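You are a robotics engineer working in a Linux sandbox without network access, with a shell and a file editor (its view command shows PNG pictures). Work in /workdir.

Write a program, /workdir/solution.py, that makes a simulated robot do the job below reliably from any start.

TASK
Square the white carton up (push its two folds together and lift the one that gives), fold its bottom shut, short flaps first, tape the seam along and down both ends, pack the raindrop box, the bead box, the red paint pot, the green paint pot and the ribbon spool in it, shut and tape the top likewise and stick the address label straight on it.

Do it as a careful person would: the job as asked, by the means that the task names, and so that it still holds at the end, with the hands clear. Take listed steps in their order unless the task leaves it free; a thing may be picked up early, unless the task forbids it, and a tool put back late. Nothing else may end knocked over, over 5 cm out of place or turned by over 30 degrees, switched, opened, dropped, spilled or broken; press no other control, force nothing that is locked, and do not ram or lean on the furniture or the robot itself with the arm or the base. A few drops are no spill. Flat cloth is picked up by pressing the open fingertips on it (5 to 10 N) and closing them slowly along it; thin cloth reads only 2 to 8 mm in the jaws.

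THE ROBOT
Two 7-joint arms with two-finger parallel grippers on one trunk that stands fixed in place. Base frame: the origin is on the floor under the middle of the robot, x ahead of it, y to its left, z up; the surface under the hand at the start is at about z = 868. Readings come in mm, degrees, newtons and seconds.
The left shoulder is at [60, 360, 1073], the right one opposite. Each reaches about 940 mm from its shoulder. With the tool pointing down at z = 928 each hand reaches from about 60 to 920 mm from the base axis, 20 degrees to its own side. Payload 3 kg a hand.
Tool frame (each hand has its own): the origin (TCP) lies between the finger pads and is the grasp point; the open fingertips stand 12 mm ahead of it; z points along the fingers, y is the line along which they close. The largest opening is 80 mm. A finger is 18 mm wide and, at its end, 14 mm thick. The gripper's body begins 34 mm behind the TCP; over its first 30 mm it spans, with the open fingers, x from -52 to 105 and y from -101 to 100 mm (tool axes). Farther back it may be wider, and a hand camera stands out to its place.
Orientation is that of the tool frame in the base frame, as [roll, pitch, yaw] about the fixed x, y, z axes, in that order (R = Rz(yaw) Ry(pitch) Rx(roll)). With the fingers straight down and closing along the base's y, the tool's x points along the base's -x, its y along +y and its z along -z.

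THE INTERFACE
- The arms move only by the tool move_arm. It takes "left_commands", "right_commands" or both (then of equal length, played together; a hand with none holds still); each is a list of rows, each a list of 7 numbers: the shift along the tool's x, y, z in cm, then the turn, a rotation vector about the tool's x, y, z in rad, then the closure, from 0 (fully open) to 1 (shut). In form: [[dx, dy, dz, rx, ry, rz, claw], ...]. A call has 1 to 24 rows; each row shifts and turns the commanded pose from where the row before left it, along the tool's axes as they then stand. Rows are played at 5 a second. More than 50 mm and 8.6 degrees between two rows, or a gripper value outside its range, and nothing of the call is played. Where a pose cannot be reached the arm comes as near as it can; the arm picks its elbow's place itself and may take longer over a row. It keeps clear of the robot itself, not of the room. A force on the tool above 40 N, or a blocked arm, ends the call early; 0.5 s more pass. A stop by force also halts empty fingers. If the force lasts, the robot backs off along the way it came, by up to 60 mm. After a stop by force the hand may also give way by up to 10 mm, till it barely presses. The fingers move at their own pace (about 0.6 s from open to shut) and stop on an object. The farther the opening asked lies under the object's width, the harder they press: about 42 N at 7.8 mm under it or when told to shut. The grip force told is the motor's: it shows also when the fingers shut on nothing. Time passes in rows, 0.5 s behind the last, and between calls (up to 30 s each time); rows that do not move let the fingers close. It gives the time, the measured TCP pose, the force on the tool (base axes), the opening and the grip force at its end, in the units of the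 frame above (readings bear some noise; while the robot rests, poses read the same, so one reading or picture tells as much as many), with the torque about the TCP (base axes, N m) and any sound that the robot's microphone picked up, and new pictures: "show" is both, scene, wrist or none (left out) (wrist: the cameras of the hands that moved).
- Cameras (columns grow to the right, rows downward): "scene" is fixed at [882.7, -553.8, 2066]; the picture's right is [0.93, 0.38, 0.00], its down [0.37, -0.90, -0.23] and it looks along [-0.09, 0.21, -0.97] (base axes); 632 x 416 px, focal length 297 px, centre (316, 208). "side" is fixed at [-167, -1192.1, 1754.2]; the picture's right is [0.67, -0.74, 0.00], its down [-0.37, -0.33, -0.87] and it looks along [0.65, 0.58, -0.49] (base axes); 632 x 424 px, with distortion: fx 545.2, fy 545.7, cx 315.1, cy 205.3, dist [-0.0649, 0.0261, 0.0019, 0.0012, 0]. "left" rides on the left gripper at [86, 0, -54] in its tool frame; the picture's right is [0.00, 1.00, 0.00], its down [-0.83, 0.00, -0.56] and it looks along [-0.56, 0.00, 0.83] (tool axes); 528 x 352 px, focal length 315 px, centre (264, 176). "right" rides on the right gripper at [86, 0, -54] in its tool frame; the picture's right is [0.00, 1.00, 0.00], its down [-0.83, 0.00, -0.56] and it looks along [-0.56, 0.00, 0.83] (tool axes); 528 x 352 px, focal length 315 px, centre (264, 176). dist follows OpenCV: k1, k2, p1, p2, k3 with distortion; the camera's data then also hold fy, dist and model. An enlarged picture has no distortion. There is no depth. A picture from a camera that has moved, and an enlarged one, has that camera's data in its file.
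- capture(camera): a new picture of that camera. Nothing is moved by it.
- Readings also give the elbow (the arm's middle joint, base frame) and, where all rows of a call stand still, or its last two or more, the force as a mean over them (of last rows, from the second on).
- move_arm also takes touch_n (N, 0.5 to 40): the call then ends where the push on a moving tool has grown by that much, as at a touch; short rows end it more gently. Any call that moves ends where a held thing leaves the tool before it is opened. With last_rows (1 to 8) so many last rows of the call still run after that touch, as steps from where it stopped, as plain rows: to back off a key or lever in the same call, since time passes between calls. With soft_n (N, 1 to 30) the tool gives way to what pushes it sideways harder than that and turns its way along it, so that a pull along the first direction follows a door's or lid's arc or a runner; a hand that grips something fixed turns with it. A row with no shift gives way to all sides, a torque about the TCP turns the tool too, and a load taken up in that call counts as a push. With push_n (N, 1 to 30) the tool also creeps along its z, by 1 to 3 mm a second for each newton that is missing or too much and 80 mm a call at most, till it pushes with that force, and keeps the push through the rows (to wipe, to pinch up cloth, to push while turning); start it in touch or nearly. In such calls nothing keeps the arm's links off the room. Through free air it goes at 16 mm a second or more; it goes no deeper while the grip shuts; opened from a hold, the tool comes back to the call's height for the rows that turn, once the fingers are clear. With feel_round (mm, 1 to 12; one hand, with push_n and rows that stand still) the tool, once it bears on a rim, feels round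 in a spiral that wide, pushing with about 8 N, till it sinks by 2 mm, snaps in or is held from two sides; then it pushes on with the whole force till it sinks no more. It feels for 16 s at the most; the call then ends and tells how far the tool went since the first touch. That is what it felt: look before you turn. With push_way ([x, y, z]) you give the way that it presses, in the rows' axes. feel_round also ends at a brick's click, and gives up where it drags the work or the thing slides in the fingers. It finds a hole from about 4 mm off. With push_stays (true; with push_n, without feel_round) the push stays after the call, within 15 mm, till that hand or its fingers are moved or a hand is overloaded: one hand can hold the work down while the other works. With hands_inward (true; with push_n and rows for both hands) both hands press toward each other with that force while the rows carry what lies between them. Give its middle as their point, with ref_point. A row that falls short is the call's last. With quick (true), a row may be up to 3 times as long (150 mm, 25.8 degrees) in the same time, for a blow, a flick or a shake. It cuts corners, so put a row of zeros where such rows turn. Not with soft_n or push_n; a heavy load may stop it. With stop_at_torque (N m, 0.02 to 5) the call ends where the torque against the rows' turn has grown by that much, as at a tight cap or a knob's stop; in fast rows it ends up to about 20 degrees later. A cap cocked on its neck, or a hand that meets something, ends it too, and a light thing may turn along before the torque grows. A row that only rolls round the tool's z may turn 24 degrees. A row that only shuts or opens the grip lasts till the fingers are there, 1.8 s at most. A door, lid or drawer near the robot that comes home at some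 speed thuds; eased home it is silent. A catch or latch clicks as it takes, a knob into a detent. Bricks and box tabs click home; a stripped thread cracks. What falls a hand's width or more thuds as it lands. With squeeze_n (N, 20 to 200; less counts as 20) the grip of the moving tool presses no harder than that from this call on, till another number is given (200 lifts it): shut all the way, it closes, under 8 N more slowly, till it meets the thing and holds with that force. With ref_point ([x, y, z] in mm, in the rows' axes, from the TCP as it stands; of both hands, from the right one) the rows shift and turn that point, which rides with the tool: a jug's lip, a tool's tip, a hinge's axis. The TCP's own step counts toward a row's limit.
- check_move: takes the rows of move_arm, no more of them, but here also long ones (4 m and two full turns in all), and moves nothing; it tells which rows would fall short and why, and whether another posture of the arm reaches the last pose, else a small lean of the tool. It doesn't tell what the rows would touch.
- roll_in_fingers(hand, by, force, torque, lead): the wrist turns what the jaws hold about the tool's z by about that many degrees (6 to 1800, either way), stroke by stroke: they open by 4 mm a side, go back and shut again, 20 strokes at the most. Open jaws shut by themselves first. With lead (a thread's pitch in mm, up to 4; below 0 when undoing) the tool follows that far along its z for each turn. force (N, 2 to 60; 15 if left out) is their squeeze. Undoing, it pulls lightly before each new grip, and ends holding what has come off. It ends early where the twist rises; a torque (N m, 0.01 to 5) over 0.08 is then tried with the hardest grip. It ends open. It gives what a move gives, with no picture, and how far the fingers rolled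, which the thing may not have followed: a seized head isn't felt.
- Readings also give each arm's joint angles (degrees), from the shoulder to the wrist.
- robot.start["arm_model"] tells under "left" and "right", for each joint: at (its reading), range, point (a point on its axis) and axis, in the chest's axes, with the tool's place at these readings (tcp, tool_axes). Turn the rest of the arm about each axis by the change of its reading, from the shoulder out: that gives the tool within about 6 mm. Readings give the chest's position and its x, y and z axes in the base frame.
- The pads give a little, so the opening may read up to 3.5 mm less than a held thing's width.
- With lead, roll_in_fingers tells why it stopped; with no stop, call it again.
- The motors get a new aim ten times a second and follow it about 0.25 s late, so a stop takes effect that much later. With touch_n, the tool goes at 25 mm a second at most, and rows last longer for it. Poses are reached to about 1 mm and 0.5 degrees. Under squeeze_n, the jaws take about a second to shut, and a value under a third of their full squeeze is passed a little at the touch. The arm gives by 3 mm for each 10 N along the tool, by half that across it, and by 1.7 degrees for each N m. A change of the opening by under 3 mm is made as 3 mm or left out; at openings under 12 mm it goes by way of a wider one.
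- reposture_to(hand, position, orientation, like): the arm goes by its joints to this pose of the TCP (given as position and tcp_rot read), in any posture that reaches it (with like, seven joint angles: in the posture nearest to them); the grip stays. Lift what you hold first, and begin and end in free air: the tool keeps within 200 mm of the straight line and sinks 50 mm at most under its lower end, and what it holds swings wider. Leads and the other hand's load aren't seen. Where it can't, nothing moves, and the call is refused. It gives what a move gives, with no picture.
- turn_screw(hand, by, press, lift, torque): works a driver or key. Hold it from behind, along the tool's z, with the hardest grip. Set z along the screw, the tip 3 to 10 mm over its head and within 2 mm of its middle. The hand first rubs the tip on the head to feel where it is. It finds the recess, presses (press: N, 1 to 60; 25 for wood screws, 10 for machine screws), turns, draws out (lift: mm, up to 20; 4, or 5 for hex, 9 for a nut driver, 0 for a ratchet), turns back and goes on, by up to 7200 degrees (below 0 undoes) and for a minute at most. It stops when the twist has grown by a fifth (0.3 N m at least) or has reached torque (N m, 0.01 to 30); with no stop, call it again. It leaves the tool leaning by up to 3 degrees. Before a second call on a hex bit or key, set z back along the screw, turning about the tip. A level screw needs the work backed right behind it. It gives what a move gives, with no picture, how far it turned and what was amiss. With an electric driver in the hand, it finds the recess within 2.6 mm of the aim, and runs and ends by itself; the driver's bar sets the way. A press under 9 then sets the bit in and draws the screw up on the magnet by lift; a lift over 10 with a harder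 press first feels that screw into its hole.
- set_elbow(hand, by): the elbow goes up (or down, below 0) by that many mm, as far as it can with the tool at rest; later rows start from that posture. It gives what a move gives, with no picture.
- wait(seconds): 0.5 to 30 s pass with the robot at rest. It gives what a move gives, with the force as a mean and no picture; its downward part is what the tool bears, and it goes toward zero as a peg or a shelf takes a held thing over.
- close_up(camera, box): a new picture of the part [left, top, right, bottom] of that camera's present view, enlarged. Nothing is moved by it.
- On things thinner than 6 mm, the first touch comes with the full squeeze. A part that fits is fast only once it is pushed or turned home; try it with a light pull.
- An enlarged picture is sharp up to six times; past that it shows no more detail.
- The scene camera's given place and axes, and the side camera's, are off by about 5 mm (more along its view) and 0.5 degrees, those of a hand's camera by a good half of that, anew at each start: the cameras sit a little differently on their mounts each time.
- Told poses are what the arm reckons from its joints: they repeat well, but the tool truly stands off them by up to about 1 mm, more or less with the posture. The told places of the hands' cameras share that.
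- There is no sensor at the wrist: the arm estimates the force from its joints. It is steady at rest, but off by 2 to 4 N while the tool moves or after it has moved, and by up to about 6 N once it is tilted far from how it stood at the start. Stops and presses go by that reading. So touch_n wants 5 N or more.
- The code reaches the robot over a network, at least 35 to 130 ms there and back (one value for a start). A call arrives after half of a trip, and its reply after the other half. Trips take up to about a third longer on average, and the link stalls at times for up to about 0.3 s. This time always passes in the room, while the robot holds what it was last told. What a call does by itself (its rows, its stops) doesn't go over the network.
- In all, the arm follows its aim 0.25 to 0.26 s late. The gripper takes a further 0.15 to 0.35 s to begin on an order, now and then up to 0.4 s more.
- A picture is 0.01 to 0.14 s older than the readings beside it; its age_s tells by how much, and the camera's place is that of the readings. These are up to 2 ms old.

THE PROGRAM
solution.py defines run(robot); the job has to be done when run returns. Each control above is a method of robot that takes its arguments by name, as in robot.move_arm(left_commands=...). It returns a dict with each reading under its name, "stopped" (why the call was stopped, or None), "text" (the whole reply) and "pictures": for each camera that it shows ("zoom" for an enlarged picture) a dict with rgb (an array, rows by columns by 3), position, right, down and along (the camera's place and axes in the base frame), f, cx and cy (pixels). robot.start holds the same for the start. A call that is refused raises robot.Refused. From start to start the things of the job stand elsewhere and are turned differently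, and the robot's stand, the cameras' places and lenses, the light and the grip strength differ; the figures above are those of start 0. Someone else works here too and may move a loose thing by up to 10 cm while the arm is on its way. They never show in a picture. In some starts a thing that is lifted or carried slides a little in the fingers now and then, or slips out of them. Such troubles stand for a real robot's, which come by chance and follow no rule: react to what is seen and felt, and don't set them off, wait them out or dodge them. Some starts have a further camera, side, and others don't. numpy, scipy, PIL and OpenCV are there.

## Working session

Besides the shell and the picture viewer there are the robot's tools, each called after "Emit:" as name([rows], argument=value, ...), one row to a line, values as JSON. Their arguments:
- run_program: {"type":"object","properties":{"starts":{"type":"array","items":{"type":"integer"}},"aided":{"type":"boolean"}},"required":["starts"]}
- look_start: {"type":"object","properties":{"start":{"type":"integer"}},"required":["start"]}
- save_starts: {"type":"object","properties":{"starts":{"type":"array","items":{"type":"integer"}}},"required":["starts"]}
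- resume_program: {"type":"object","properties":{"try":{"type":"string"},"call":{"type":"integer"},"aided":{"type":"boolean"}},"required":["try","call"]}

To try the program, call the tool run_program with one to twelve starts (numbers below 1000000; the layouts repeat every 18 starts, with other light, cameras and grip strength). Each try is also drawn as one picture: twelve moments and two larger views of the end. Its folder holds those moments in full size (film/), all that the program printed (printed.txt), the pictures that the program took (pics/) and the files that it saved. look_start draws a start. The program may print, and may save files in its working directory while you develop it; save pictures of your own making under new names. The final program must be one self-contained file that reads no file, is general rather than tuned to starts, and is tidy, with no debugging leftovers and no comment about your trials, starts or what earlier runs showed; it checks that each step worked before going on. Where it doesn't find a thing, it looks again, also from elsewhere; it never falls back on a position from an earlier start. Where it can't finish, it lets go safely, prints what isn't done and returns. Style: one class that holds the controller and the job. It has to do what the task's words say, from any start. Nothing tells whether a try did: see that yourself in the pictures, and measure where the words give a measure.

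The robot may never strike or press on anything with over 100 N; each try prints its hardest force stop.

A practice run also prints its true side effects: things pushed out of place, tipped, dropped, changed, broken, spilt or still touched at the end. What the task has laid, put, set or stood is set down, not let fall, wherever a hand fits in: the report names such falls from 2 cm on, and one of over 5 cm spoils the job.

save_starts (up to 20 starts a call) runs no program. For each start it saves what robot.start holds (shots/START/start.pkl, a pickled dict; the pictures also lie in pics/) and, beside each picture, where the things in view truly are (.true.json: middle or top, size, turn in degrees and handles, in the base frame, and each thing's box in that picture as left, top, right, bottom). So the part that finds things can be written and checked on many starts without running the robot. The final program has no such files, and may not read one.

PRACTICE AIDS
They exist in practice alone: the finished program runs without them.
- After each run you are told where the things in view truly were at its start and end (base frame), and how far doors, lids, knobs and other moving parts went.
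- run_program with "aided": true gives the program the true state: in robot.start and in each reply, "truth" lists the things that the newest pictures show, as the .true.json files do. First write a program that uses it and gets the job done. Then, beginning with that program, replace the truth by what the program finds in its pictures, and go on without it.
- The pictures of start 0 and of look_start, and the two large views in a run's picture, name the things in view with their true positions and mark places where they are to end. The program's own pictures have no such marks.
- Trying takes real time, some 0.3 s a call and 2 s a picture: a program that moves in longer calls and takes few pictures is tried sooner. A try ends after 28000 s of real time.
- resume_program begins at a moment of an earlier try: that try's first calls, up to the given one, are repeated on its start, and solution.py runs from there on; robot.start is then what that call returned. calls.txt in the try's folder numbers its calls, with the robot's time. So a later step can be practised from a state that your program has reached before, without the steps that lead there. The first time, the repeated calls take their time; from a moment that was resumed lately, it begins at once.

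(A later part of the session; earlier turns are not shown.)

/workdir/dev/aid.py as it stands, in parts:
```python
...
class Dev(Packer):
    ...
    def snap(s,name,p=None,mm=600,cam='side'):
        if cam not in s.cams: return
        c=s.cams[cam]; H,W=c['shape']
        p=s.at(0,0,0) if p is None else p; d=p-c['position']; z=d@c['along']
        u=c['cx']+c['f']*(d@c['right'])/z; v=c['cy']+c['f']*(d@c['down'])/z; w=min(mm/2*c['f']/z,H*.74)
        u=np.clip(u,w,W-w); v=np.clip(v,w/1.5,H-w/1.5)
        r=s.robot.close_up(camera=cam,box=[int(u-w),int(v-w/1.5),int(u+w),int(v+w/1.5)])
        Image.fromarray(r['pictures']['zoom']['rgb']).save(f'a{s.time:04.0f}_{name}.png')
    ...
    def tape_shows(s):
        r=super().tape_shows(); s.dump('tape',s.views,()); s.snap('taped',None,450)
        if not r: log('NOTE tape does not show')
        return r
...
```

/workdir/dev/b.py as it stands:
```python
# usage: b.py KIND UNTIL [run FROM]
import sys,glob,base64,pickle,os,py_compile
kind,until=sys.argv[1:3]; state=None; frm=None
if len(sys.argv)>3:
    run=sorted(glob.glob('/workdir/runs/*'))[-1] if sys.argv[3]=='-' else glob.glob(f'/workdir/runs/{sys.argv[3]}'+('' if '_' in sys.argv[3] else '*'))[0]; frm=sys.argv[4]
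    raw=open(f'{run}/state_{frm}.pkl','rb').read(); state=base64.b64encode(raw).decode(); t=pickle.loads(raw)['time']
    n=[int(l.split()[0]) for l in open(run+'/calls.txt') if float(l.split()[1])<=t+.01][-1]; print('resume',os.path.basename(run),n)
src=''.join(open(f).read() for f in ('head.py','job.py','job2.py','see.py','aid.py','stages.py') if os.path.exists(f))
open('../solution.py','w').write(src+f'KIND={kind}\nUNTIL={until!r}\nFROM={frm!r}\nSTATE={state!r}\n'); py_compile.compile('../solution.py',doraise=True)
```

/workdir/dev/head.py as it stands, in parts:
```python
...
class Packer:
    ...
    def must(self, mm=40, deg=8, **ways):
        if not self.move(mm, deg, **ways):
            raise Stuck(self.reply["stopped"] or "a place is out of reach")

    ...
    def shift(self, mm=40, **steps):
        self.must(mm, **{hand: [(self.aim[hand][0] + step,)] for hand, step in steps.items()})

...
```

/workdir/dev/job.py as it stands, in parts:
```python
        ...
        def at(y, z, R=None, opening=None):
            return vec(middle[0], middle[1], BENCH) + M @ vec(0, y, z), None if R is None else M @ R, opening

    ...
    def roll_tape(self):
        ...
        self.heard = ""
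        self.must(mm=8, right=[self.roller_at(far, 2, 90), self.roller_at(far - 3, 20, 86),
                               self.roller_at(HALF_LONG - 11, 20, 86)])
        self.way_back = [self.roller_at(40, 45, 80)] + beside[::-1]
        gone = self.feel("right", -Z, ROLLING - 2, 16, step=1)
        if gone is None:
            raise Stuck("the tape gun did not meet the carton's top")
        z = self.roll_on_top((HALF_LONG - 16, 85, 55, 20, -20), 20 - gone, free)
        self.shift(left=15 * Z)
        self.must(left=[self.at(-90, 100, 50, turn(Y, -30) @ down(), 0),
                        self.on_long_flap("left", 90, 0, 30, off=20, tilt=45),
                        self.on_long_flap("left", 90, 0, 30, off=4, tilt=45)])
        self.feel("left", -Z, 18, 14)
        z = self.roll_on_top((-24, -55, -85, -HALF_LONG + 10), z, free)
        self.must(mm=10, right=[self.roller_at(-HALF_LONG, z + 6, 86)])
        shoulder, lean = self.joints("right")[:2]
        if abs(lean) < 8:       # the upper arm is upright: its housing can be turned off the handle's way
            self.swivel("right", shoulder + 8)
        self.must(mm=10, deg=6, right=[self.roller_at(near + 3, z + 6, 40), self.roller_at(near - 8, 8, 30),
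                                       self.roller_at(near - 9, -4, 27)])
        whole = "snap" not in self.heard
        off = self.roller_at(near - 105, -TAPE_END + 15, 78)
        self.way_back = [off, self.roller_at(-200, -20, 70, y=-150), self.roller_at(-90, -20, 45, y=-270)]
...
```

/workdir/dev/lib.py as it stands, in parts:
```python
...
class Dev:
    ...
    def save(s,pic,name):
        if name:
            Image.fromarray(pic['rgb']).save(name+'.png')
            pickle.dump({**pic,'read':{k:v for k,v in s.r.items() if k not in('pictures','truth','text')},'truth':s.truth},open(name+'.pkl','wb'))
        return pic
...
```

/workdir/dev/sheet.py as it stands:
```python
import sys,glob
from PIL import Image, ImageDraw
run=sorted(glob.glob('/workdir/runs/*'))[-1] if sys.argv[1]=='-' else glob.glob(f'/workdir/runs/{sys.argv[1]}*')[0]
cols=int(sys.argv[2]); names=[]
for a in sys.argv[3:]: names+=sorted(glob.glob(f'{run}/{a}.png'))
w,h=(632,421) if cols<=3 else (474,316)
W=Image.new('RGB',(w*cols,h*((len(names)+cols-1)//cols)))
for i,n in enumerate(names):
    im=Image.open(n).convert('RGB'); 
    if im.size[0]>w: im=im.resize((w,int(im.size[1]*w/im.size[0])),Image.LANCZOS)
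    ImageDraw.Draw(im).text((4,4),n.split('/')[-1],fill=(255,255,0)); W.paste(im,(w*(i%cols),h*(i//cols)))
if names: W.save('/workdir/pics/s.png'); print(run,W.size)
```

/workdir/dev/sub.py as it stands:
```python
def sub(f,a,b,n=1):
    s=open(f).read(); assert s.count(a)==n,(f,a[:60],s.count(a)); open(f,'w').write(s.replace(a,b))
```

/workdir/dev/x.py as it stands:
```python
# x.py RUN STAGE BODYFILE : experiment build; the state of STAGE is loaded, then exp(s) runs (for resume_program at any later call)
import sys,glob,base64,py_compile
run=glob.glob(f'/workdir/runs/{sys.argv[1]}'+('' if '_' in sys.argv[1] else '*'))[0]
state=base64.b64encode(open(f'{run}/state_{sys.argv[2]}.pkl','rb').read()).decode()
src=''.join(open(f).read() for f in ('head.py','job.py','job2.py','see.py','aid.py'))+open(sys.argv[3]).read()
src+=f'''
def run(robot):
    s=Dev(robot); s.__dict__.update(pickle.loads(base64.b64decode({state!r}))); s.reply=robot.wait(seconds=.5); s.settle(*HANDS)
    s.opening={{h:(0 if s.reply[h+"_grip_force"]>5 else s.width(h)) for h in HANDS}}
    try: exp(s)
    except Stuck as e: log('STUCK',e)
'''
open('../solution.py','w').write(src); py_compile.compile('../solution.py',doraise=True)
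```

Emit:
resume_program(try="085_start1009", call=276, aided=true)

```text
start 1009: the program ran to its end; ended at 917 s after 311 calls; force stops 0; side effects: none; picture: runs/096_start1009/film.png
truly, at the start (base frame, mm): white carton middle [610.0, -237.0, 870.0], turned -89.0 degrees; raindrop box middle [635.0, 225.0, 884.0], turned -89.0 degrees; white carton inside top [571.0, -238.0, 971.0], turned -89.0 degrees; bead box middle [565.0, 88.0, 885.0], turned 86.0 degrees; red paint pot middle [813.0, -142.0, 890.0], turned -177.0 degrees; green paint pot middle [663.0, 37.0, 890.0], turned 67.0 degrees; ribbon spool middle [628.0, -52.0, 881.0], turned -79.0 degrees; address label middle [765.0, 21.0, 943.0], turned -98.0 degrees; label feeder middle [787.0, 18.0, 905.0], turned -98.0 degrees; white carton left bottom flap middle [518.0, -224.0, 877.0], turned to 0.0 degrees (shut 90.0, open 0.0); white carton back bottom flap middle [518.0, -439.0, 881.0], turned to 0.0 degrees (shut 90.0, open 0.0); white carton front bottom flap middle [514.0, -239.0, 870.0], turned to 0.0 degrees (shut 90.0, open 0.0); white carton right bottom flap middle [523.0, -454.0, 873.0], turned to -0.0 degrees (shut 90.0, open 0.0); white carton left wall middle [610.0, -222.0, 877.0], turned to 2.0 degrees (shut 90.0, open 0.0); white carton back wall middle [615.0, -437.0, 881.0], turned to 178.0 degrees (shut 90.0, open 0.0); open cardboard box middle [717.0, 528.0, 988.0], turned -87.0 degrees
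truly, at the end (base frame, mm): white carton middle [545.0, -106.0, 1014.0], turned -165.0 degrees; raindrop box middle [635.0, 225.0, 884.0], turned -89.0 degrees; white carton inside top [571.0, -204.0, 1054.0], turned -165.0 degrees; bead box middle [565.0, 88.0, 885.0], turned 86.0 degrees; red paint pot middle [468.0, 149.0, 890.0], turned -137.0 degrees; green paint pot middle [663.0, 37.0, 890.0], turned 67.0 degrees; ribbon spool middle [462.0, 60.0, 881.0], turned -100.0 degrees; address label middle [765.0, 21.0, 943.0], turned -98.0 degrees; white carton right bottom flap middle [506.0, -223.0, 1056.0], turned to 90.0 degrees (shut 90.0, open 0.0); white carton right wall middle [457.0, -235.0, 1014.0], turned to 88.9 degrees (shut 90.0, open 0.0); white carton back bottom flap middle [581.0, -255.0, 1060.0], turned to 89.9 degrees (shut 90.0, open 0.0); white carton back wall middle [594.0, -304.0, 1014.0], turned to 91.1 degrees (shut 90.0, open 0.0); white carton right top flap middle [457.0, -235.0, 922.0], turned to -0.0 degrees (shut 90.0, open 0.0); white carton front bottom flap middle [558.0, -155.0, 1060.0], turned to 90.2 degrees (shut 90.0, open 0.0); white carton back top flap middle [594.0, -304.0, 918.0], turned to 0.2 degrees (shut 90.0, open 0.0); white carton left bottom flap middle [633.0, -187.0, 1056.0], turned to 90.0 degrees (shut 90.0, open 0.0)
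truly, parts that move: white carton left bottom flap turns from 90 (shut) to 0 (open) degrees: 0 at the start, 0 to 90 on the way, 90 at the end; white carton back bottom flap turns from 90 (shut) to 0 (open) degrees: 0 at the start, 0 to 90.3 on the way, 89.9 at the end; white carton front bottom flap turns from 90 (shut) to 0 (open) degrees: 0 at the start, 0 to 90.3 on the way, 90.2 at the end; white carton right bottom flap turns from 90 (shut) to 0 (open) degrees: -0 at the start, -0 to 90 on the way, 90 at the end; white carton left wall turns from 90 (shut) to 0 (open) degrees: 2 at the start, 2 to 89.2 on the way, 88.9 at the end; white carton back wall turns from 90 (shut) to 0 (open) degrees: 178 at the start, 90.7 to 178 on the way, 91.1 at the end; white carton right wall turns from 90 (shut) to 0 (open) degrees: 88.7 at the start, 88.7 to 89.3 on the way, 88.9 at the end; white carton right top flap turns from 90 (shut) to 0 (open) degrees: -0 at the start, -0 to -0 on the way, -0 at the end
STUCK tape could not tape the seam
```

```bash
cd /workdir/dev; ./G - tape | cut -c1-150 | head -50;  python3 sheet.py - 2 'a*'
```

```text
== tape t=461.1
465 search.look R[544 -638 1123] F[-2 -1 -1] w80 | C[546 -109 1014] y-165 t90 lb89 bb52 fb53 rb89 lw89
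SEE gun 1 [-0.6 -0.5 0.3] (array([605.4, -624.5]), 13.3)
468 tape.hold_flaps L[641 81 1209] F[0 0 0] w80 q[7 17 22 75 -6 87 29] e[224 306 1350] 
471 tape.hold_flaps L[490 -224 1150] F[-1 0 -1] w80 q[31 21 31 88 -39 57 63] e[190 229 1343] 
474 tape.hold_flaps L[489 -225 1077] F[1 -1 8] w50 q[32 23 28 95 -43 49 69] e[202 222 1333] | C[544 -110 1014] y-165 t90 lb90 bb90 fb90 rb90 lw89
481 hold_flaps.feel L[489 -225 1076] F[2 0 20] w50 
482 search.look R[543 -639 1124] F[0 -2 0] w80 
SEE gun 1 [0. -0.1 0.4] (array([606. , -624.1]), 13.4)
485 take_gun.reposture R[542 -639 1124] F[1 -2 -2] w80 q[-39 1 10 107 -3 73 -41] e[140 -406 1386] 
487 tape.take_gun R[568 -651 959] F[1 -1 -1] w52 
STAYED red [1.2 -0.6 -0.4] 0.9
490 tape.take_gun R[569 -652 898] F[0 -1 0] w52 
492 take_gun.jaws R[569 -652 898] F[0 -1 -1] w29 
493 tape.take_gun R[584 -648 899] F[1 0 0] w29 
495 take_gun.jaws R[584 -648 898] F[0 -1 0] w22 
500 attempt.roll_tape R[440 -496 1029] F[-1 0 -4] w22 q[-41 22 5 108 31 123 -13] e[214 -485 1332] 
506 attempt.roll_tape R[681 -177 1260] F[-2 -1 -5] w22 q[-20 31 23 82 84 109 53] e[286 -410 1303] | C[544 -111 1014] y-165 t90 lb90 bb90 fb90 rb90 lw8
508 attempt.roll_tape R[734 -162 1176] F[-2 -1 -4] w22 q[-16 43 21 75 83 103 66] e[330 -408 1251] | C[544 -110 1014] y-165 t90 lb90 bb90 fb90 rb90 lw8
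508 roll_tape.roll_on_end R[736 -162 1175] F[-3 1 -6] w22 | C[544 -111 1014] y-165 t90 lb90 bb90 fb90 rb90 lw89
516 roll_on_end.feel R[724 -165 1176] F[3 2 -5] w22 
518 roll_tape.roll_on_end R[709 -168 1233] F[1 1 -7] w24 heard=rip | C[544 -111 1015] y-165 t90 lb90 bb90 fb90 rb90 lw89
521 attempt.roll_tape R[690 -173 1256] F[-1 0 -5] w22 q[-20 30 23 84 86 106 66] e[284 -410 1305] | C[544 -111 1014] y-165 t90 lb90 bb90 fb90 rb90 lw89
523 roll_tape.feel R[690 -174 1254] F[0 0 0] w22 heard=rip 
524 roll_tape.feel R[690 -173 1254] F[-1 1 4] w22 
525 roll_tape.roll_on_top R[686 -174 1254] F[0 2 5] w22 | C[544 -110 1014] y-165 t90 lb90 bb90 fb90 rb90 lw89
526 roll_tape.roll_on_top R[668 -180 1254] F[-1 1 4] w22 heard=rip 
528 roll_tape.roll_on_top R[640 -187 1254] F[0 1 7] w22 heard=rip 
529 roll_tape.roll_on_top R[606 -196 1254] F[0 1 4] w22 heard=rip 
531 roll_tape.roll_on_top R[568 -207 1254] F[0 2 5] w22 heard=rip 
532 attempt.roll_tape L[490 -224 1080] F[0 -1 -1] w48 q[32 23 28 94 -43 49 68] e[201 223 1334] 
535 attempt.roll_tape L[550 -128 1079] F[-7 0 8] w0 q[3 16 43 114 41 17 21] e[201 294 1360] heard=rip 
542 roll_tape.feel L[550 -127 1076] F[-7 -1 29] w0 
543 roll_tape.roll_on_top R[563 -209 1254] F[0 1 5] w29 
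544 roll_tape.roll_on_top R[533 -216 1254] F[1 2 5] w28 
546 roll_tape.roll_on_top R[504 -224 1254] F[1 1 6] w28 
547 roll_tape.roll_on_top R[482 -230 1254] F[1 2 6] w28 
549 attempt.roll_tape R[472 -233 1257] F[-2 1 -6] w22 q[-32 -6 18 130 86 124 54] e[110 -361 1396] heard=snap 
550 swivel.reposture R[474 -233 1259] F[-2 1 -5] w22 q[-12 -6 -1 130 86 122 54] e[106 -372 1396] 
555 attempt.roll_tape R[299 -279 1162] F[-2 2 -4] w23 q[-10 -18 -13 150 53 128 -23] e[31 -375 1398] | C[544 -109 1014] y-165 t90 lb90 bb90 fb90 rb90 l
556 roll_tape.roll_on_end R[299 -279 1151] F[-2 0 -6] w23 
562 roll_on_end.feel R[308 -277 1151] F[-7 -3 -3] w23 
564 roll_tape.roll_on_end R[318 -273 1108] F[-6 -1 -2] w25 
568 attempt.roll_tape R[355 -264 1156] F[-2 0 -6] w24 q[-8 -9 -11 145 62 127 -1] e[84 -380 1398] 
569 attempt.roll_tape R[338 -269 1195] F[-2 0 -4] w22 q[-12 -19 -11 151 68 127 34] e[28 -370 1398] 
NOTE setback the tape parted
570 tape R[338 -269 1195] F[-2 0 -4] w22 | C[545 -109 1014] y-165 t90 lb90 bb90 fb90 rb90 lw89
572 tape R[386 -405 1216] F[-2 2 -5] w22 
574 tape R[452 -481 1187] F[-2 2 -6] w22 
576 tape R[442 -493 1031] F[0 0 3] w22 
/workdir/runs/096_start1009 (1264, 842)
```

```bash
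cd /workdir/dev; ./G 096_start1009 tape | cut -c1-170 | grep -n 'roll_on_end\|attempt.roll_tape L\|roll_tape.feel L\|NOTE\|w2[6-9]\|snap' | sed -n 12,60p; ls ../runs/096_start1009; grep -h 'attempt.roll_tape L\|roll_tape.feel L' ../runs/08[235]_*/log.txt | cut -d'|' -f1 | awk '/attempt/{a=$0} /attempt/&&/w0/{print a}' | cut -c1-130 | head -40
```

```text
37:547 roll_tape.roll_on_top R[482 -230 1254] F[1 2 6] w28 
38:549 attempt.roll_tape R[472 -233 1257] F[-2 1 -6] w22 q[-32 -6 18 130 86 124 54] e[110 -361 1396] heard=snap 
41:556 roll_tape.roll_on_end R[299 -279 1151] F[-2 0 -6] w23 
42:562 roll_on_end.feel R[308 -277 1151] F[-7 -3 -3] w23 
43:564 roll_tape.roll_on_end R[318 -273 1108] F[-6 -1 -2] w25 
46:NOTE setback the tape parted
83:643 take_gun.jaws R[580 -647 898] F[0 0 0] w29 
84:644 tape.take_gun R[595 -644 898] F[-2 -2 1] w29 
89:660 roll_tape.roll_on_end R[737 -163 1176] F[-2 2 -6] w22 
90:669 roll_on_end.feel R[722 -167 1176] F[5 1 -5] w22 | C[544 -109 1014] y-165 t90 lb90 bb90 fb90 rb90 lw89
91:671 roll_tape.roll_on_end R[707 -170 1233] F[4 2 -5] w24 heard=rip | C[544 -109 1015] y-165 t90 lb90 bb90 fb90 rb90 lw89
100:684 attempt.roll_tape L[490 -225 1080] F[0 0 -2] w51 q[25 25 37 93 -47 51 71] e[215 229 1329] | C[544 -108 1014] y-165 t90 lb90 bb90 fb90 rb90 lw89
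101:687 attempt.roll_tape L[551 -128 1079] F[-10 1 8] w0 q[-10 21 58 116 25 13 30] e[225 318 1352] heard=rip | C[545 -109 1014] y-165 t90 lb90 bb90 fb90 rb90 lw89
102:693 roll_tape.feel L[552 -129 1076] F[-8 -1 28] w0 | C[545 -110 1014] y-165 t90 lb90 bb90 fb90 rb90 lw89
103:694 roll_tape.roll_on_top R[564 -210 1255] F[2 -1 5] w29 
104:696 roll_tape.roll_on_top R[534 -217 1255] F[0 2 8] w29 
105:697 roll_tape.roll_on_top R[505 -224 1255] F[0 1 6] w29 
106:698 roll_tape.roll_on_top R[482 -230 1255] F[-1 1 5] w29 
107:699 attempt.roll_tape R[472 -234 1258] F[0 1 -5] w22 q[-44 -7 29 130 88 125 54] e[111 -353 1396] heard=snap 
110:708 roll_tape.roll_on_end R[297 -280 1152] F[-2 -1 -6] w23 
111:715 roll_on_end.feel R[309 -276 1152] F[-8 -1 -3] w23 | C[546 -110 1014] y-165 t90 lb90 bb90 fb90 rb90 lw89
112:717 roll_tape.roll_on_end R[319 -273 1110] F[-7 -1 -3] w25 
115:NOTE setback the tape parted
153:796 take_gun.jaws R[579 -648 898] F[0 -2 0] w29 
154:797 tape.take_gun R[594 -645 898] F[0 -1 0] w29 
159:812 roll_tape.roll_on_end R[738 -162 1177] F[-2 0 -5] w22 
160:819 roll_on_end.feel R[727 -165 1177] F[3 2 -5] w22 
161:822 roll_tape.roll_on_end R[712 -168 1236] F[3 2 -6] w24 heard=rip | C[545 -108 1015] y-165 t90 lb90 bb90 fb90 rb90 lw89
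170:836 attempt.roll_tape L[486 -225 1079] F[1 0 -1] w48 q[32 23 28 95 -43 49 69] e[199 223 1334] | C[545 -107 1014] y-165 t90 lb90 bb90 fb90 rb90 lw89
171:839 attempt.roll_tape L[549 -128 1079] F[-2 -1 6] w0 q[4 15 42 114 41 18 21] e[200 293 1361] heard=rip 
172:846 roll_tape.feel L[550 -128 1076] F[-2 -1 27] w0 
173:847 roll_tape.roll_on_top R[563 -207 1255] F[1 0 8] w26 
174:848 roll_tape.roll_on_top R[534 -215 1255] F[1 1 8] w26 
175:850 roll_tape.roll_on_top R[505 -223 1254] F[0 1 4] w22 heard=snap, rip 
180:860 roll_tape.roll_on_end R[299 -278 1150] F[0 -1 -5] w23 
181:866 roll_on_end.feel R[308 -276 1151] F[-5 0 -5] w22 heard=rip 
182:867 roll_on_end.feel R[308 -275 1151] F[-5 -2 -4] w23 
183:868 roll_tape.roll_on_end R[319 -272 1109] F[-6 -1 -3] w24 heard=rip 
185:873 attempt.roll_tape R[338 -268 1194] F[-1 0 -6] w22 q[-12 -19 -12 151 68 127 34] e[28 -371 1398] heard=snap 
186:NOTE setback the tape parted
a0569_setback.png
a0722_setback.png
a0873_setback.png
a0916_stuck.png
calls.txt
film
film.png
log.txt
pics
printed.txt
solution.py
state_tape.pkl
v025_gun.pkl
v026_gun.pkl
v027_stayed.pkl
v028_carton.pkl
v029_carton.pkl
v030_gun.pkl
v031_gun.pkl
v032_stayed.pkl
v033_carton.pkl
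v034_carton.pkl
v035_gun.pkl
v036_gun.pkl
v037_stayed.pkl
v038_carton.pkl
v039_carton.pkl
510 attempt.roll_tape L[ 507 -198 1079] F[1 2 8] w0 q[  2  23  52 112  16  12  44] e[ 231  288 1342] heard=rip 
1198 attempt.roll_tape L[ 515 -189  980] F[ 2 -1  7] w0 q[  0  38  51 115 -16   1  63] e[ 297  297 1289] heard=rip 
631 attempt.roll_tape L[ 536 -167 1079] F[2 1 4] w0 q[  0  22  51 112  22  14  36] e[ 228  296 1346] heard=rip 
1282 attempt.roll_tape L[ 527 -163  981] F[-2 -1  2] w0 q[ -2  35  51 118 -10   0  59] e[ 290  307 1299] 
546 attempt.roll_tape L[ 538 -158 1079] F[0 3 4] w0 q[  1  20  49 114  25  13  37] e[ 218  294 1351] heard=rip 
1224 attempt.roll_tape L[ 534 -157  980] F[0 3 8] w0 q[ -4  36  52 117 -13   0  61] e[ 294  312 1296] 
505 attempt.roll_tape L[ 517 -133 1078] F[ 2  1 13] w0 q[  7  11  42 120  42  12  27] e[ 175  288 1370] heard=rip 
1220 attempt.roll_tape L[ 523 -122  980] F[2 2 6] w0 q[-12  34  59 125   1   0  45] e[ 283  337 1310] heard=rip 
441 attempt.roll_tape L[ 604  -48 1079] F[-3 -1  5] w0 q[  3  13  31 112  49  32   5] e[ 201  308 1363] heard=rip 
1139 attempt.roll_tape L[605 -46 981] F[-3  0  0] w0 q[-20  34  59 117  23  14  14] e[ 287  369 1308] heard=rip 
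543 attempt.roll_tape L[ 578  -96 1079] F[-2  0 10] w0 q[  2  15  40 114  42  20  19] e[ 201  300 1361] heard=rip, rip 
1230 attempt.roll_tape L[598 -98 979] F[-2  0 14] w0 q[ -6  34  50 112  28  13  14] e[ 287  323 1305] heard=rip 
559 attempt.roll_tape L[ 552 -127 1079] F[1 4 6] w0 q[  0  17  46 114  38  17  22] e[ 206  299 1359] heard=rip 
1431 attempt.roll_tape L[ 553 -120  980] F[2 1 5] w0 q[-11  36  55 120  -9   0  55] e[ 294  336 1300] heard=rip 
524 attempt.roll_tape L[ 604  -57 1079] F[ 1  3 10] w0 q[ 17  12  18 111  53  32   5] e[ 193  292 1364] heard=rip 
1192 attempt.roll_tape L[608 -51 980] F[2 3 7] w0 q[-20  37  59 117  16  13  19] e[ 294  372 1301] heard=rip 
561 attempt.roll_tape L[ 635  -40 1079] F[ 0 -1  6] w0 q[ -1  18  35 107  44  34   6] e[ 227  317 1351] heard=rip 
1214 attempt.roll_tape L[638 -37 980] F[ 0 -1  8] w0 q[-19  38  56 110  20  21  12] e[ 301  372 1293] heard=rip 
492 attempt.roll_tape L[ 606  -16 1079] F[-1 -3  7] w0 q[  9   9  22 115  55  33   2] e[ 182  307 1371] heard=rip 
1133 attempt.roll_tape L[604  -8 980] F[-3  0  6] w0 q[-21  28  57 121  40  16   1] e[ 261  366 1330] heard=rip 
576 attempt.roll_tape L[ 551 -140 1079] F[-3  0  8] w0 q[  0  19  49 114  28  13  34] e[ 215  299 1354] heard=rip 
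1227 attempt.roll_tape L[ 544 -141  980] F[-2  0  5] w0 q[ -8  37  54 118 -11   1  57] e[ 297  326 1296] 
449 attempt.roll_tape L[ 600  -50 1079] F[-3  0  4] w0 q[  5  13  30 112  50  32   5] e[ 197  306 1365] heard=rip 
1110 attempt.roll_tape L[604 -47 980] F[-3 -1  6] w0 q[-21  36  60 118  19  13  16] e[ 290  375 1304] 
482 attempt.roll_tape L[ 565   -9 1079] F[1 0 9] w0 q[ 21   2  12 123  60  31   1] e[ 143  309 1385] heard=rip 
1191 attempt.roll_tape L[570 -10 980] F[-2 -2  7] w0 q[  3  15  33 123  70  21 -14] e[ 206  307 1360] heard=rip 
614 attempt.roll_tape L[ 630  -46 1080] F[-1  4  9] w0 q[ 13  16  18 105  49  39   2] e[ 215  295 1353] heard=rip 
1486 attempt.roll_tape L[624 -42 981] F[-4  5  6] w0 q[ -9  29  46 112  40  19   2] e[ 273  334 1319] heard=rip 
505 attempt.roll_tape L[ 533 -164 1079] F[2 0 1] w0 q[  0  20  50 113  26  14  34] e[ 221  295 1350] heard=rip 
504 attempt.roll_tape L[ 587  -96 1079] F[0 2 8] w0 q[  0  17  41 111  42  25  14] e[ 213  304 1356] heard=rip 
1152 attempt.roll_tape L[591 -98 980] F[0 1 5] w0 q[-16  40  59 114   5  11  31] e[ 308  358 1286] heard=rip 
```

View /workdir/pics/s.png

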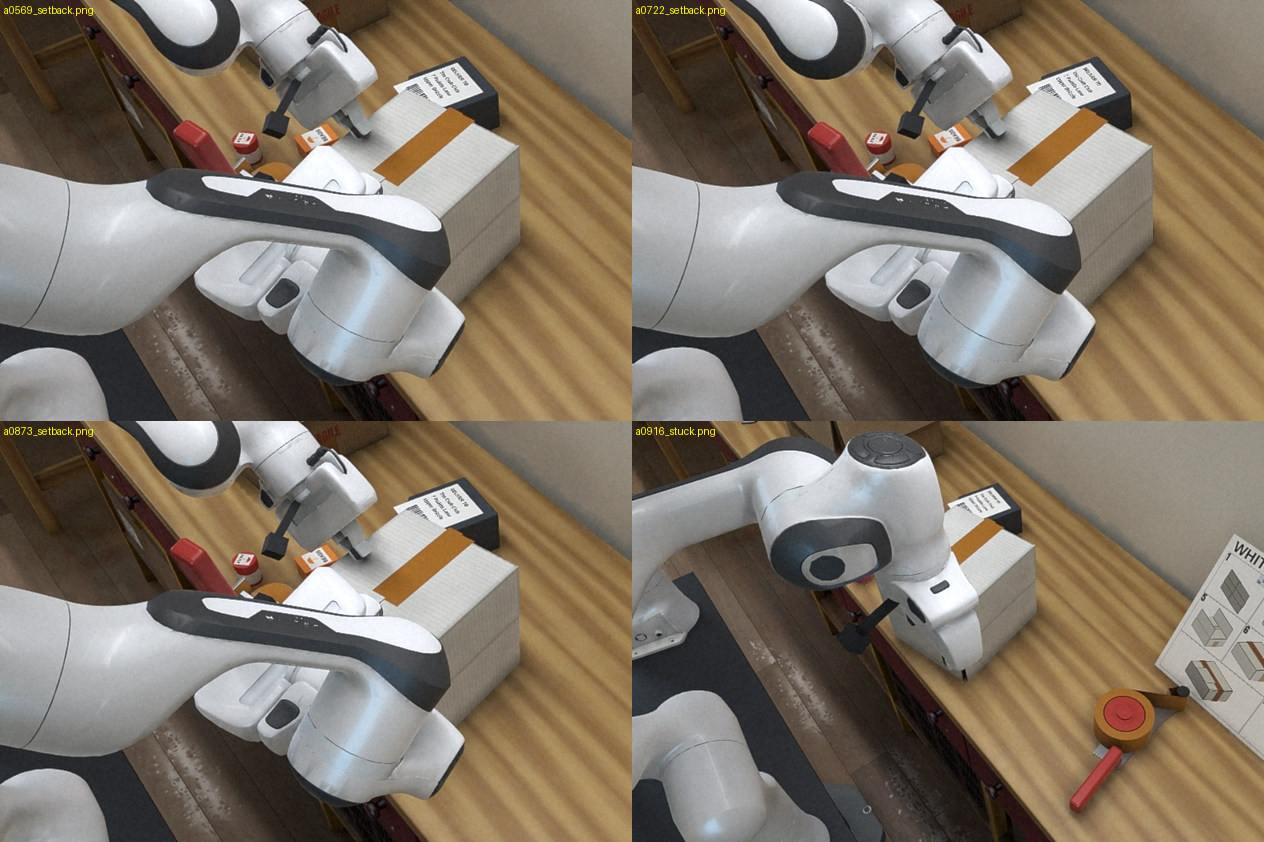

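```bash
cd /workdir/dev; python3 - <<'EOF'
from sub import sub
sub('job.py','''        self.shift(left=15 * Z)
        self.must(left=[self.at(-90, 100, 50''','''        self.shift(left=15 * Z, right=2 * Z)       # pressed at rest, the gun would creep round in the jaws
        self.must(left=[self.at(-90, 100, 50''')
s=open('job.py').read().replace('z, 86)','z, 84)').replace('20, 86)','20, 84)').replace('z + 6, 86)','z + 6, 84)'); open('job.py','w').write(s)
sub('aid.py',"s.snap('taped',None,450)","s.snap('taped',None,350); s.snap('tapedfar',None,350,'scene')")
EOF
grep -n '86' job.py; python3 b.py Dev tape 085_start1009 tape
```

```text
278:        lift(80, 86)
295:            (25, 70, 191), (45, 45, 190), (70, 28, 190), (97, 28, 190), (97, 14, 188), (97, 0, 186),
296:            (97, 0, 186), (90, 0, 186), (90, 20, 167), (90, 40, 147), (90, 62, PINCH - 31), (90, 62, PINCH - 31))])
resume 085_start1009 276
```

Emit:
resume_program(try="085_start1009", call=276, aided=true)

```text
start 1009: the program ran to its end; ended at 610 s after 104 calls; force stops 0; side effects: none; picture: runs/097_start1009/film.png
truly, at the start (base frame, mm): white carton middle [610.0, -237.0, 870.0], turned -89.0 degrees; raindrop box middle [635.0, 225.0, 884.0], turned -89.0 degrees; white carton inside top [571.0, -238.0, 971.0], turned -89.0 degrees; bead box middle [565.0, 88.0, 885.0], turned 86.0 degrees; red paint pot middle [813.0, -142.0, 890.0], turned -177.0 degrees; green paint pot middle [663.0, 37.0, 890.0], turned 67.0 degrees; ribbon spool middle [628.0, -52.0, 881.0], turned -79.0 degrees; address label middle [765.0, 21.0, 943.0], turned -98.0 degrees; label feeder middle [787.0, 18.0, 905.0], turned -98.0 degrees; white carton left bottom flap middle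 [518.0, -224.0, 877.0], turned to 0.0 degrees (shut 90.0, open 0.0); white carton back bottom flap middle [518.0, -439.0, 881.0], turned to 0.0 degrees (shut 90.0, open 0.0); white carton front bottom flap middle [514.0, -239.0, 870.0], turned to 0.0 degrees (shut 90.0, open 0.0); white carton right bottom flap middle [523.0, -454.0, 873.0], turned to -0.0 degrees (shut 90.0, open 0.0); white carton left wall middle [610.0, -222.0, 877.0], turned to 2.0 degrees (shut 90.0, open 0.0); white carton back wall middle [615.0, -437.0, 881.0], turned to 178.0 degrees (shut 90.0, open 0.0); open cardboard box middle [717.0, 528.0, 988.0], turned -87.0 degrees
truly, at the end (base frame, mm): white carton middle [544.0, -110.0, 1014.0], turned -165.0 degrees; raindrop box middle [635.0, 225.0, 884.0], turned -89.0 degrees; white carton inside top [570.0, -208.0, 1054.0], turned -165.0 degrees; bead box middle [565.0, 88.0, 885.0], turned 86.0 degrees; red paint pot middle [468.0, 149.0, 890.0], turned -137.0 degrees; green paint pot middle [663.0, 37.0, 890.0], turned 67.0 degrees; ribbon spool middle [462.0, 60.0, 881.0], turned -100.0 degrees; address label middle [765.0, 21.0, 943.0], turned -98.0 degrees; white carton right bottom flap middle [505.0, -226.0, 1056.0], turned to 90.0 degrees (shut 90.0, open 0.0); white carton right wall middle [456.0, -239.0, 1014.0], turned to 89.2 degrees (shut 90.0, open 0.0); white carton back bottom flap middle [581.0, -258.0, 1060.0], turned to 89.9 degrees (shut 90.0, open 0.0); white carton back wall middle [594.0, -307.0, 1014.0], turned to 90.8 degrees (shut 90.0, open 0.0); white carton right top flap middle [456.0, -238.0, 922.0], turned to -0.0 degrees (shut 90.0, open 0.0); white carton front bottom flap middle [557.0, -159.0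, 1060.0], turned to 90.2 degrees (shut 90.0, open 0.0); white carton back top flap middle [594.0, -306.0, 918.0], turned to 1.4 degrees (shut 90.0, open 0.0); white carton left bottom flap middle [633.0, -191.0, 1056.0], turned to 90.0 degrees (shut 90.0, open 0.0)
truly, parts that move: white carton left bottom flap turns from 90 (shut) to 0 (open) degrees: 0 at the start, 0 to 90 on the way, 90 at the end; white carton back bottom flap turns from 90 (shut) to 0 (open) degrees: 0 at the start, 0 to 90.2 on the way, 89.9 at the end; white carton front bottom flap turns from 90 (shut) to 0 (open) degrees: 0 at the start, 0 to 90.2 on the way, 90.2 at the end; white carton right bottom flap turns from 90 (shut) to 0 (open) degrees: -0 at the start, -0 to 90 on the way, 90 at the end; white carton left wall turns from 90 (shut) to 0 (open) degrees: 2 at the start, 2 to 89.2 on the way, 89.2 at the end; white carton back wall turns from 90 (shut) to 0 (open) degrees: 178 at the start, 90.7 to 178 on the way, 90.8 at the end; white carton right wall turns from 90 (shut) to 0 (open) degrees: 88.7 at the start, 88.7 to 89.3 on the way, 89.2 at the end; white carton right top flap turns from 90 (shut) to 0 (open) degrees: -0 at the start, -0 to -0 on the way, -0 at the end
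```

```bash
cd /workdir/dev; ./G - tape | cut -d'|' -f1 | cut -c1-110 | grep 'roll_\|NOTE' | head -40;  python3 sheet.py - 2 'a*'
```

```text
501 attempt.roll_tape R[440 -496 1029] F[0 -1 -1] w22 q[-46 23 10 108 30 122 -12] e[208 -493 1332] 
507 attempt.roll_tape R[680 -177 1261] F[-2 0 -5] w22 q[-22 31 25 82 84 108 53] e[285 -414 1303] 
509 attempt.roll_tape R[733 -162 1175] F[-3 -1 -6] w22 q[-17 43 23 75 82 103 66] e[330 -412 1249] 
510 roll_tape.roll_on_end R[736 -162 1175] F[-2 2 -6] w22 
520 roll_on_end.feel R[719 -167 1176] F[2 2 -5] w23 
522 roll_tape.roll_on_end R[705 -170 1233] F[2 2 -5] w24 heard=rip 
525 attempt.roll_tape R[684 -176 1257] F[-2 -1 -5] w22 q[-23 30 25 85 85 106 63] e[280 -414 1308] 
526 roll_tape.feel R[684 -176 1256] F[-2 0 1] w22 heard=rip 
527 roll_tape.feel R[684 -175 1255] F[-2 -1 3] w22 
528 roll_tape.roll_on_top R[679 -176 1256] F[-1 0 2] w22 
529 roll_tape.roll_on_top R[663 -181 1255] F[-1 0 3] w22 heard=rip 
530 roll_tape.roll_on_top R[634 -189 1255] F[-1 2 4] w22 heard=rip 
532 roll_tape.roll_on_top R[600 -198 1256] F[0 0 2] w22 heard=rip 
534 roll_tape.roll_on_top R[561 -209 1255] F[1 1 4] w22 heard=rip 
535 attempt.roll_tape L[490 -224 1078] F[-1 -1 -1] w48 q[32 23 28 94 -43 49 69] e[201 222 1333] R[562 -209 125
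538 attempt.roll_tape L[554 -125 1079] F[2 -1 7] w0 q[3 16 42 114 40 18 22] e[202 294 1360] heard=rip 
545 roll_tape.feel L[554 -125 1076] F[1 -1 27] w0 
546 roll_tape.roll_on_top R[557 -210 1257] F[-1 1 8] w22 
547 roll_tape.roll_on_top R[527 -217 1257] F[-1 2 5] w22 heard=rip 
549 roll_tape.roll_on_top R[498 -225 1257] F[0 1 6] w22 heard=rip 
550 roll_tape.roll_on_top R[475 -232 1257] F[1 1 4] w22 heard=rip 
551 attempt.roll_tape R[466 -235 1260] F[-2 0 -6] w22 q[-34 -7 19 131 86 126 52] e[104 -357 1397] 
558 attempt.roll_tape R[297 -279 1164] F[-2 0 -5] w22 q[-10 -19 -13 150 53 128 -22] e[28 -374 1398] 
559 roll_tape.roll_on_end R[298 -279 1151] F[-2 -1 -5] w22 
564 roll_on_end.feel R[305 -276 1152] F[-7 -1 -4] w22 heard=rip 
566 roll_on_end.feel R[308 -275 1152] F[-8 -1 -3] w23 
568 roll_tape.roll_on_end R[319 -272 1110] F[-7 -1 -3] w25 heard=rip 
572 attempt.roll_tape R[354 -263 1156] F[-2 -1 -5] w24 q[-8 -9 -11 145 62 127 -1] e[83 -380 1398] 
573 attempt.roll_tape R[337 -269 1195] F[-4 1 -5] w22 q[-12 -19 -11 151 69 127 34] e[27 -370 1398] heard=snap 
/workdir/runs/097_start1009 (1264, 421)
```

View /workdir/pics/s.png

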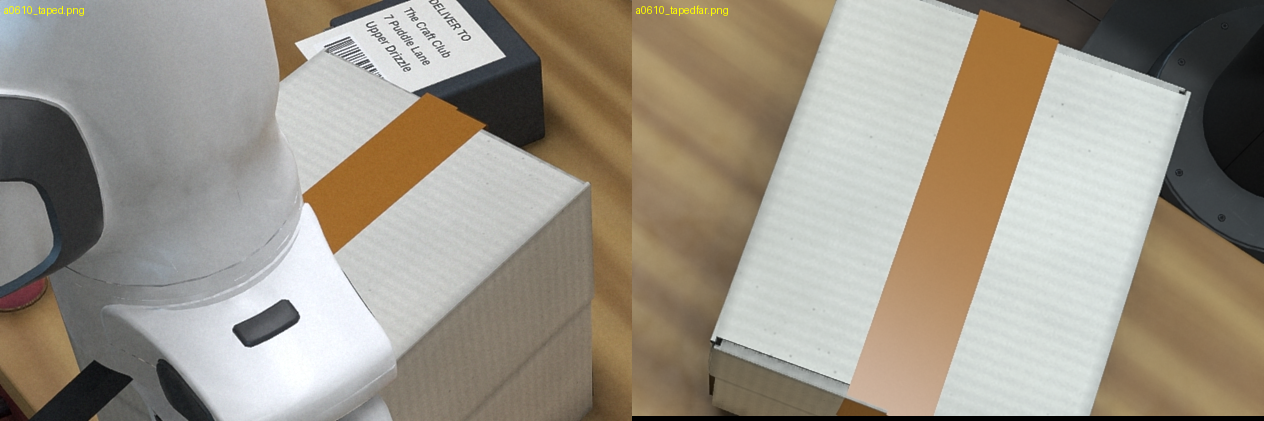

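```bash
cd /workdir/dev; python3 - <<'EOF'
from sub import sub
sub('aid.py',"s.snap('taped',None,350); s.snap('tapedfar',None,350,'scene')","s.snap('tapedfar',s.at(130,0,-30),300,'scene'); Image.fromarray(s.views[1].rgb).save(f'a{s.time:04.0f}_tapednear.png')")
EOF
cat v13.py; cat > e24.py <<'EOF'
def exp(s):
    s.snap('far',s.at(130,0,-30),300,'scene'); s.snap('near',s.at(-130,0,-30),300)
EOF
python3 x.py 085_start1009 tape e24.py; tail -1 ../runs/097_start1009/calls.txt
```

```text
# near wall, rectified, from the right hand's view at the first look of the top-folding stage (bottom tape's far tail) 
import sys,glob,pickle,numpy as np,cv2
from PIL import Image,ImageDraw
exec(open('head.py').read().split('class Stuck')[0])
tiles=[]
for r in [x for a in sys.argv[1:] for x in sorted(glob.glob(f'/workdir/runs/{a}*'))]:
    fs=sorted(glob.glob(r+'/v*_carton.pkl')); D=[pickle.load(open(f,'rb')) for f in fs]
    D=[d for d in D if d['state']['top']<100 and abs(d['state']['carton'][1])<30 and len(d['args'][0])==4]
    if not D: continue
    d=D[-1]; c,yaw=d['state']['carton']; v=d['views'][1]; s=v['shot']
    view=SimpleNamespace(eye=vec(*s['position'])+v['tool']@d['state']['mount']['right'],axes=np.array([s['right'],s['down'],s['along']]),focus=s['f'],centre=vec(s['cx'],s['cy'])-.5)
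    grid=np.array([[c+turn(Z,yaw)@vec(-HALF_LONG,y,z) for y in np.arange(60,-60,-.6)] for z in np.arange(100,-10,-.6)])
    im=Image.fromarray(sample(view,s['rgb'],grid)); dr=ImageDraw.Draw(im)
    for z in(0,25,50,75): dr.line([(0,(100-z)/.6),(25,(100-z)/.6)],fill=(255,0,0))
    dr.text((30,2),r.split('/')[-1],fill=(255,255,0)); tiles.append(im)
w,h=tiles[0].size; n=7; W=Image.new('RGB',(w*n,h*((len(tiles)+n-1)//n)))
for i,t in enumerate(tiles): W.paste(t,(w*(i%n),h*(i//n)))
W.save('/workdir/pics/s.png')
380 610.2 s close_up
```

Emit:
resume_program(try="097_start1009", call=380, aided=true)

```text
start 1009: the program ran to its end; ended at 612 s after 3 calls; force stops 0; side effects: none; picture: runs/098_start1009/film.png
truly, at the start (base frame, mm): white carton middle [610.0, -237.0, 870.0], turned -89.0 degrees; raindrop box middle [635.0, 225.0, 884.0], turned -89.0 degrees; white carton inside top [571.0, -238.0, 971.0], turned -89.0 degrees; bead box middle [565.0, 88.0, 885.0], turned 86.0 degrees; red paint pot middle [813.0, -142.0, 890.0], turned -177.0 degrees; green paint pot middle [663.0, 37.0, 890.0], turned 67.0 degrees; ribbon spool middle [628.0, -52.0, 881.0], turned -79.0 degrees; address label middle [765.0, 21.0, 943.0], turned -98.0 degrees; label feeder middle [787.0, 18.0, 905.0], turned -98.0 degrees; white carton left bottom flap middle [518.0, -224.0, 877.0], turned to 0.0 degrees (shut 90.0, open 0.0); white carton back bottom flap middle [518.0, -439.0, 881.0], turned to 0.0 degrees (shut 90.0, open 0.0); white carton front bottom flap middle [514.0, -239.0, 870.0], turned to 0.0 degrees (shut 90.0, open 0.0); white carton right bottom flap middle [523.0, -454.0, 873.0], turned to -0.0 degrees (shut 90.0, open 0.0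); white carton left wall middle [610.0, -222.0, 877.0], turned to 2.0 degrees (shut 90.0, open 0.0); white carton back wall middle [615.0, -437.0, 881.0], turned to 178.0 degrees (shut 90.0, open 0.0); open cardboard box middle [717.0, 528.0, 988.0], turned -87.0 degrees
truly, at the end (base frame, mm): white carton middle [544.0, -110.0, 1014.0], turned -165.0 degrees; raindrop box middle [635.0, 225.0, 884.0], turned -89.0 degrees; white carton inside top [570.0, -208.0, 1054.0], turned -165.0 degrees; bead box middle [565.0, 88.0, 885.0], turned 86.0 degrees; red paint pot middle [468.0, 149.0, 890.0], turned -137.0 degrees; green paint pot middle [663.0, 37.0, 890.0], turned 67.0 degrees; ribbon spool middle [462.0, 60.0, 881.0], turned -100.0 degrees; address label middle [765.0, 21.0, 943.0], turned -98.0 degrees; white carton right bottom flap middle [505.0, -226.0, 1056.0], turned to 90.0 degrees (shut 90.0, open 0.0); white carton right wall middle [456.0, -239.0, 1014.0], turned to 89.2 degrees (shut 90.0, open 0.0); white carton back bottom flap middle [581.0, -258.0, 1060.0], turned to 89.9 degrees (shut 90.0, open 0.0); white carton back wall middle [594.0, -307.0, 1014.0], turned to 90.8 degrees (shut 90.0, open 0.0); white carton right top flap middle [456.0, -238.0, 922.0], turned to -0.0 degrees (shut 90.0, open 0.0); white carton front bottom flap middle [557.0, -159.0, 1060.0], turned to 90.2 degrees (shut 90.0, open 0.0); white carton back top flap middle [594.0, -306.0, 918.0], turned to 1.4 degrees (shut 90.0, open 0.0); white carton left bottom flap middle [633.0, -191.0, 1056.0], turned to 90.0 degrees (shut 90.0, open 0.0)
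truly, parts that move: white carton left bottom flap turns from 90 (shut) to 0 (open) degrees: 0 at the start, 0 to 90 on the way, 90 at the end; white carton back bottom flap turns from 90 (shut) to 0 (open) degrees: 0 at the start, 0 to 90.2 on the way, 89.9 at the end; white carton front bottom flap turns from 90 (shut) to 0 (open) degrees: 0 at the start, 0 to 90.2 on the way, 90.2 at the end; white carton right bottom flap turns from 90 (shut) to 0 (open) degrees: -0 at the start, -0 to 90 on the way, 90 at the end; white carton left wall turns from 90 (shut) to 0 (open) degrees: 2 at the start, 2 to 89.2 on the way, 89.2 at the end; white carton back wall turns from 90 (shut) to 0 (open) degrees: 178 at the start, 90.7 to 178 on the way, 90.8 at the end; white carton right wall turns from 90 (shut) to 0 (open) degrees: 88.7 at the start, 88.7 to 89.3 on the way, 89.2 at the end; white carton right top flap turns from 90 (shut) to 0 (open) degrees: -0 at the start, -0 to -0 on the way, -0 at the end
```

```bash
cd /workdir/dev; ./R
```

```text
098_start1009
/workdir/runs/098_start1009 (1264, 421)
```

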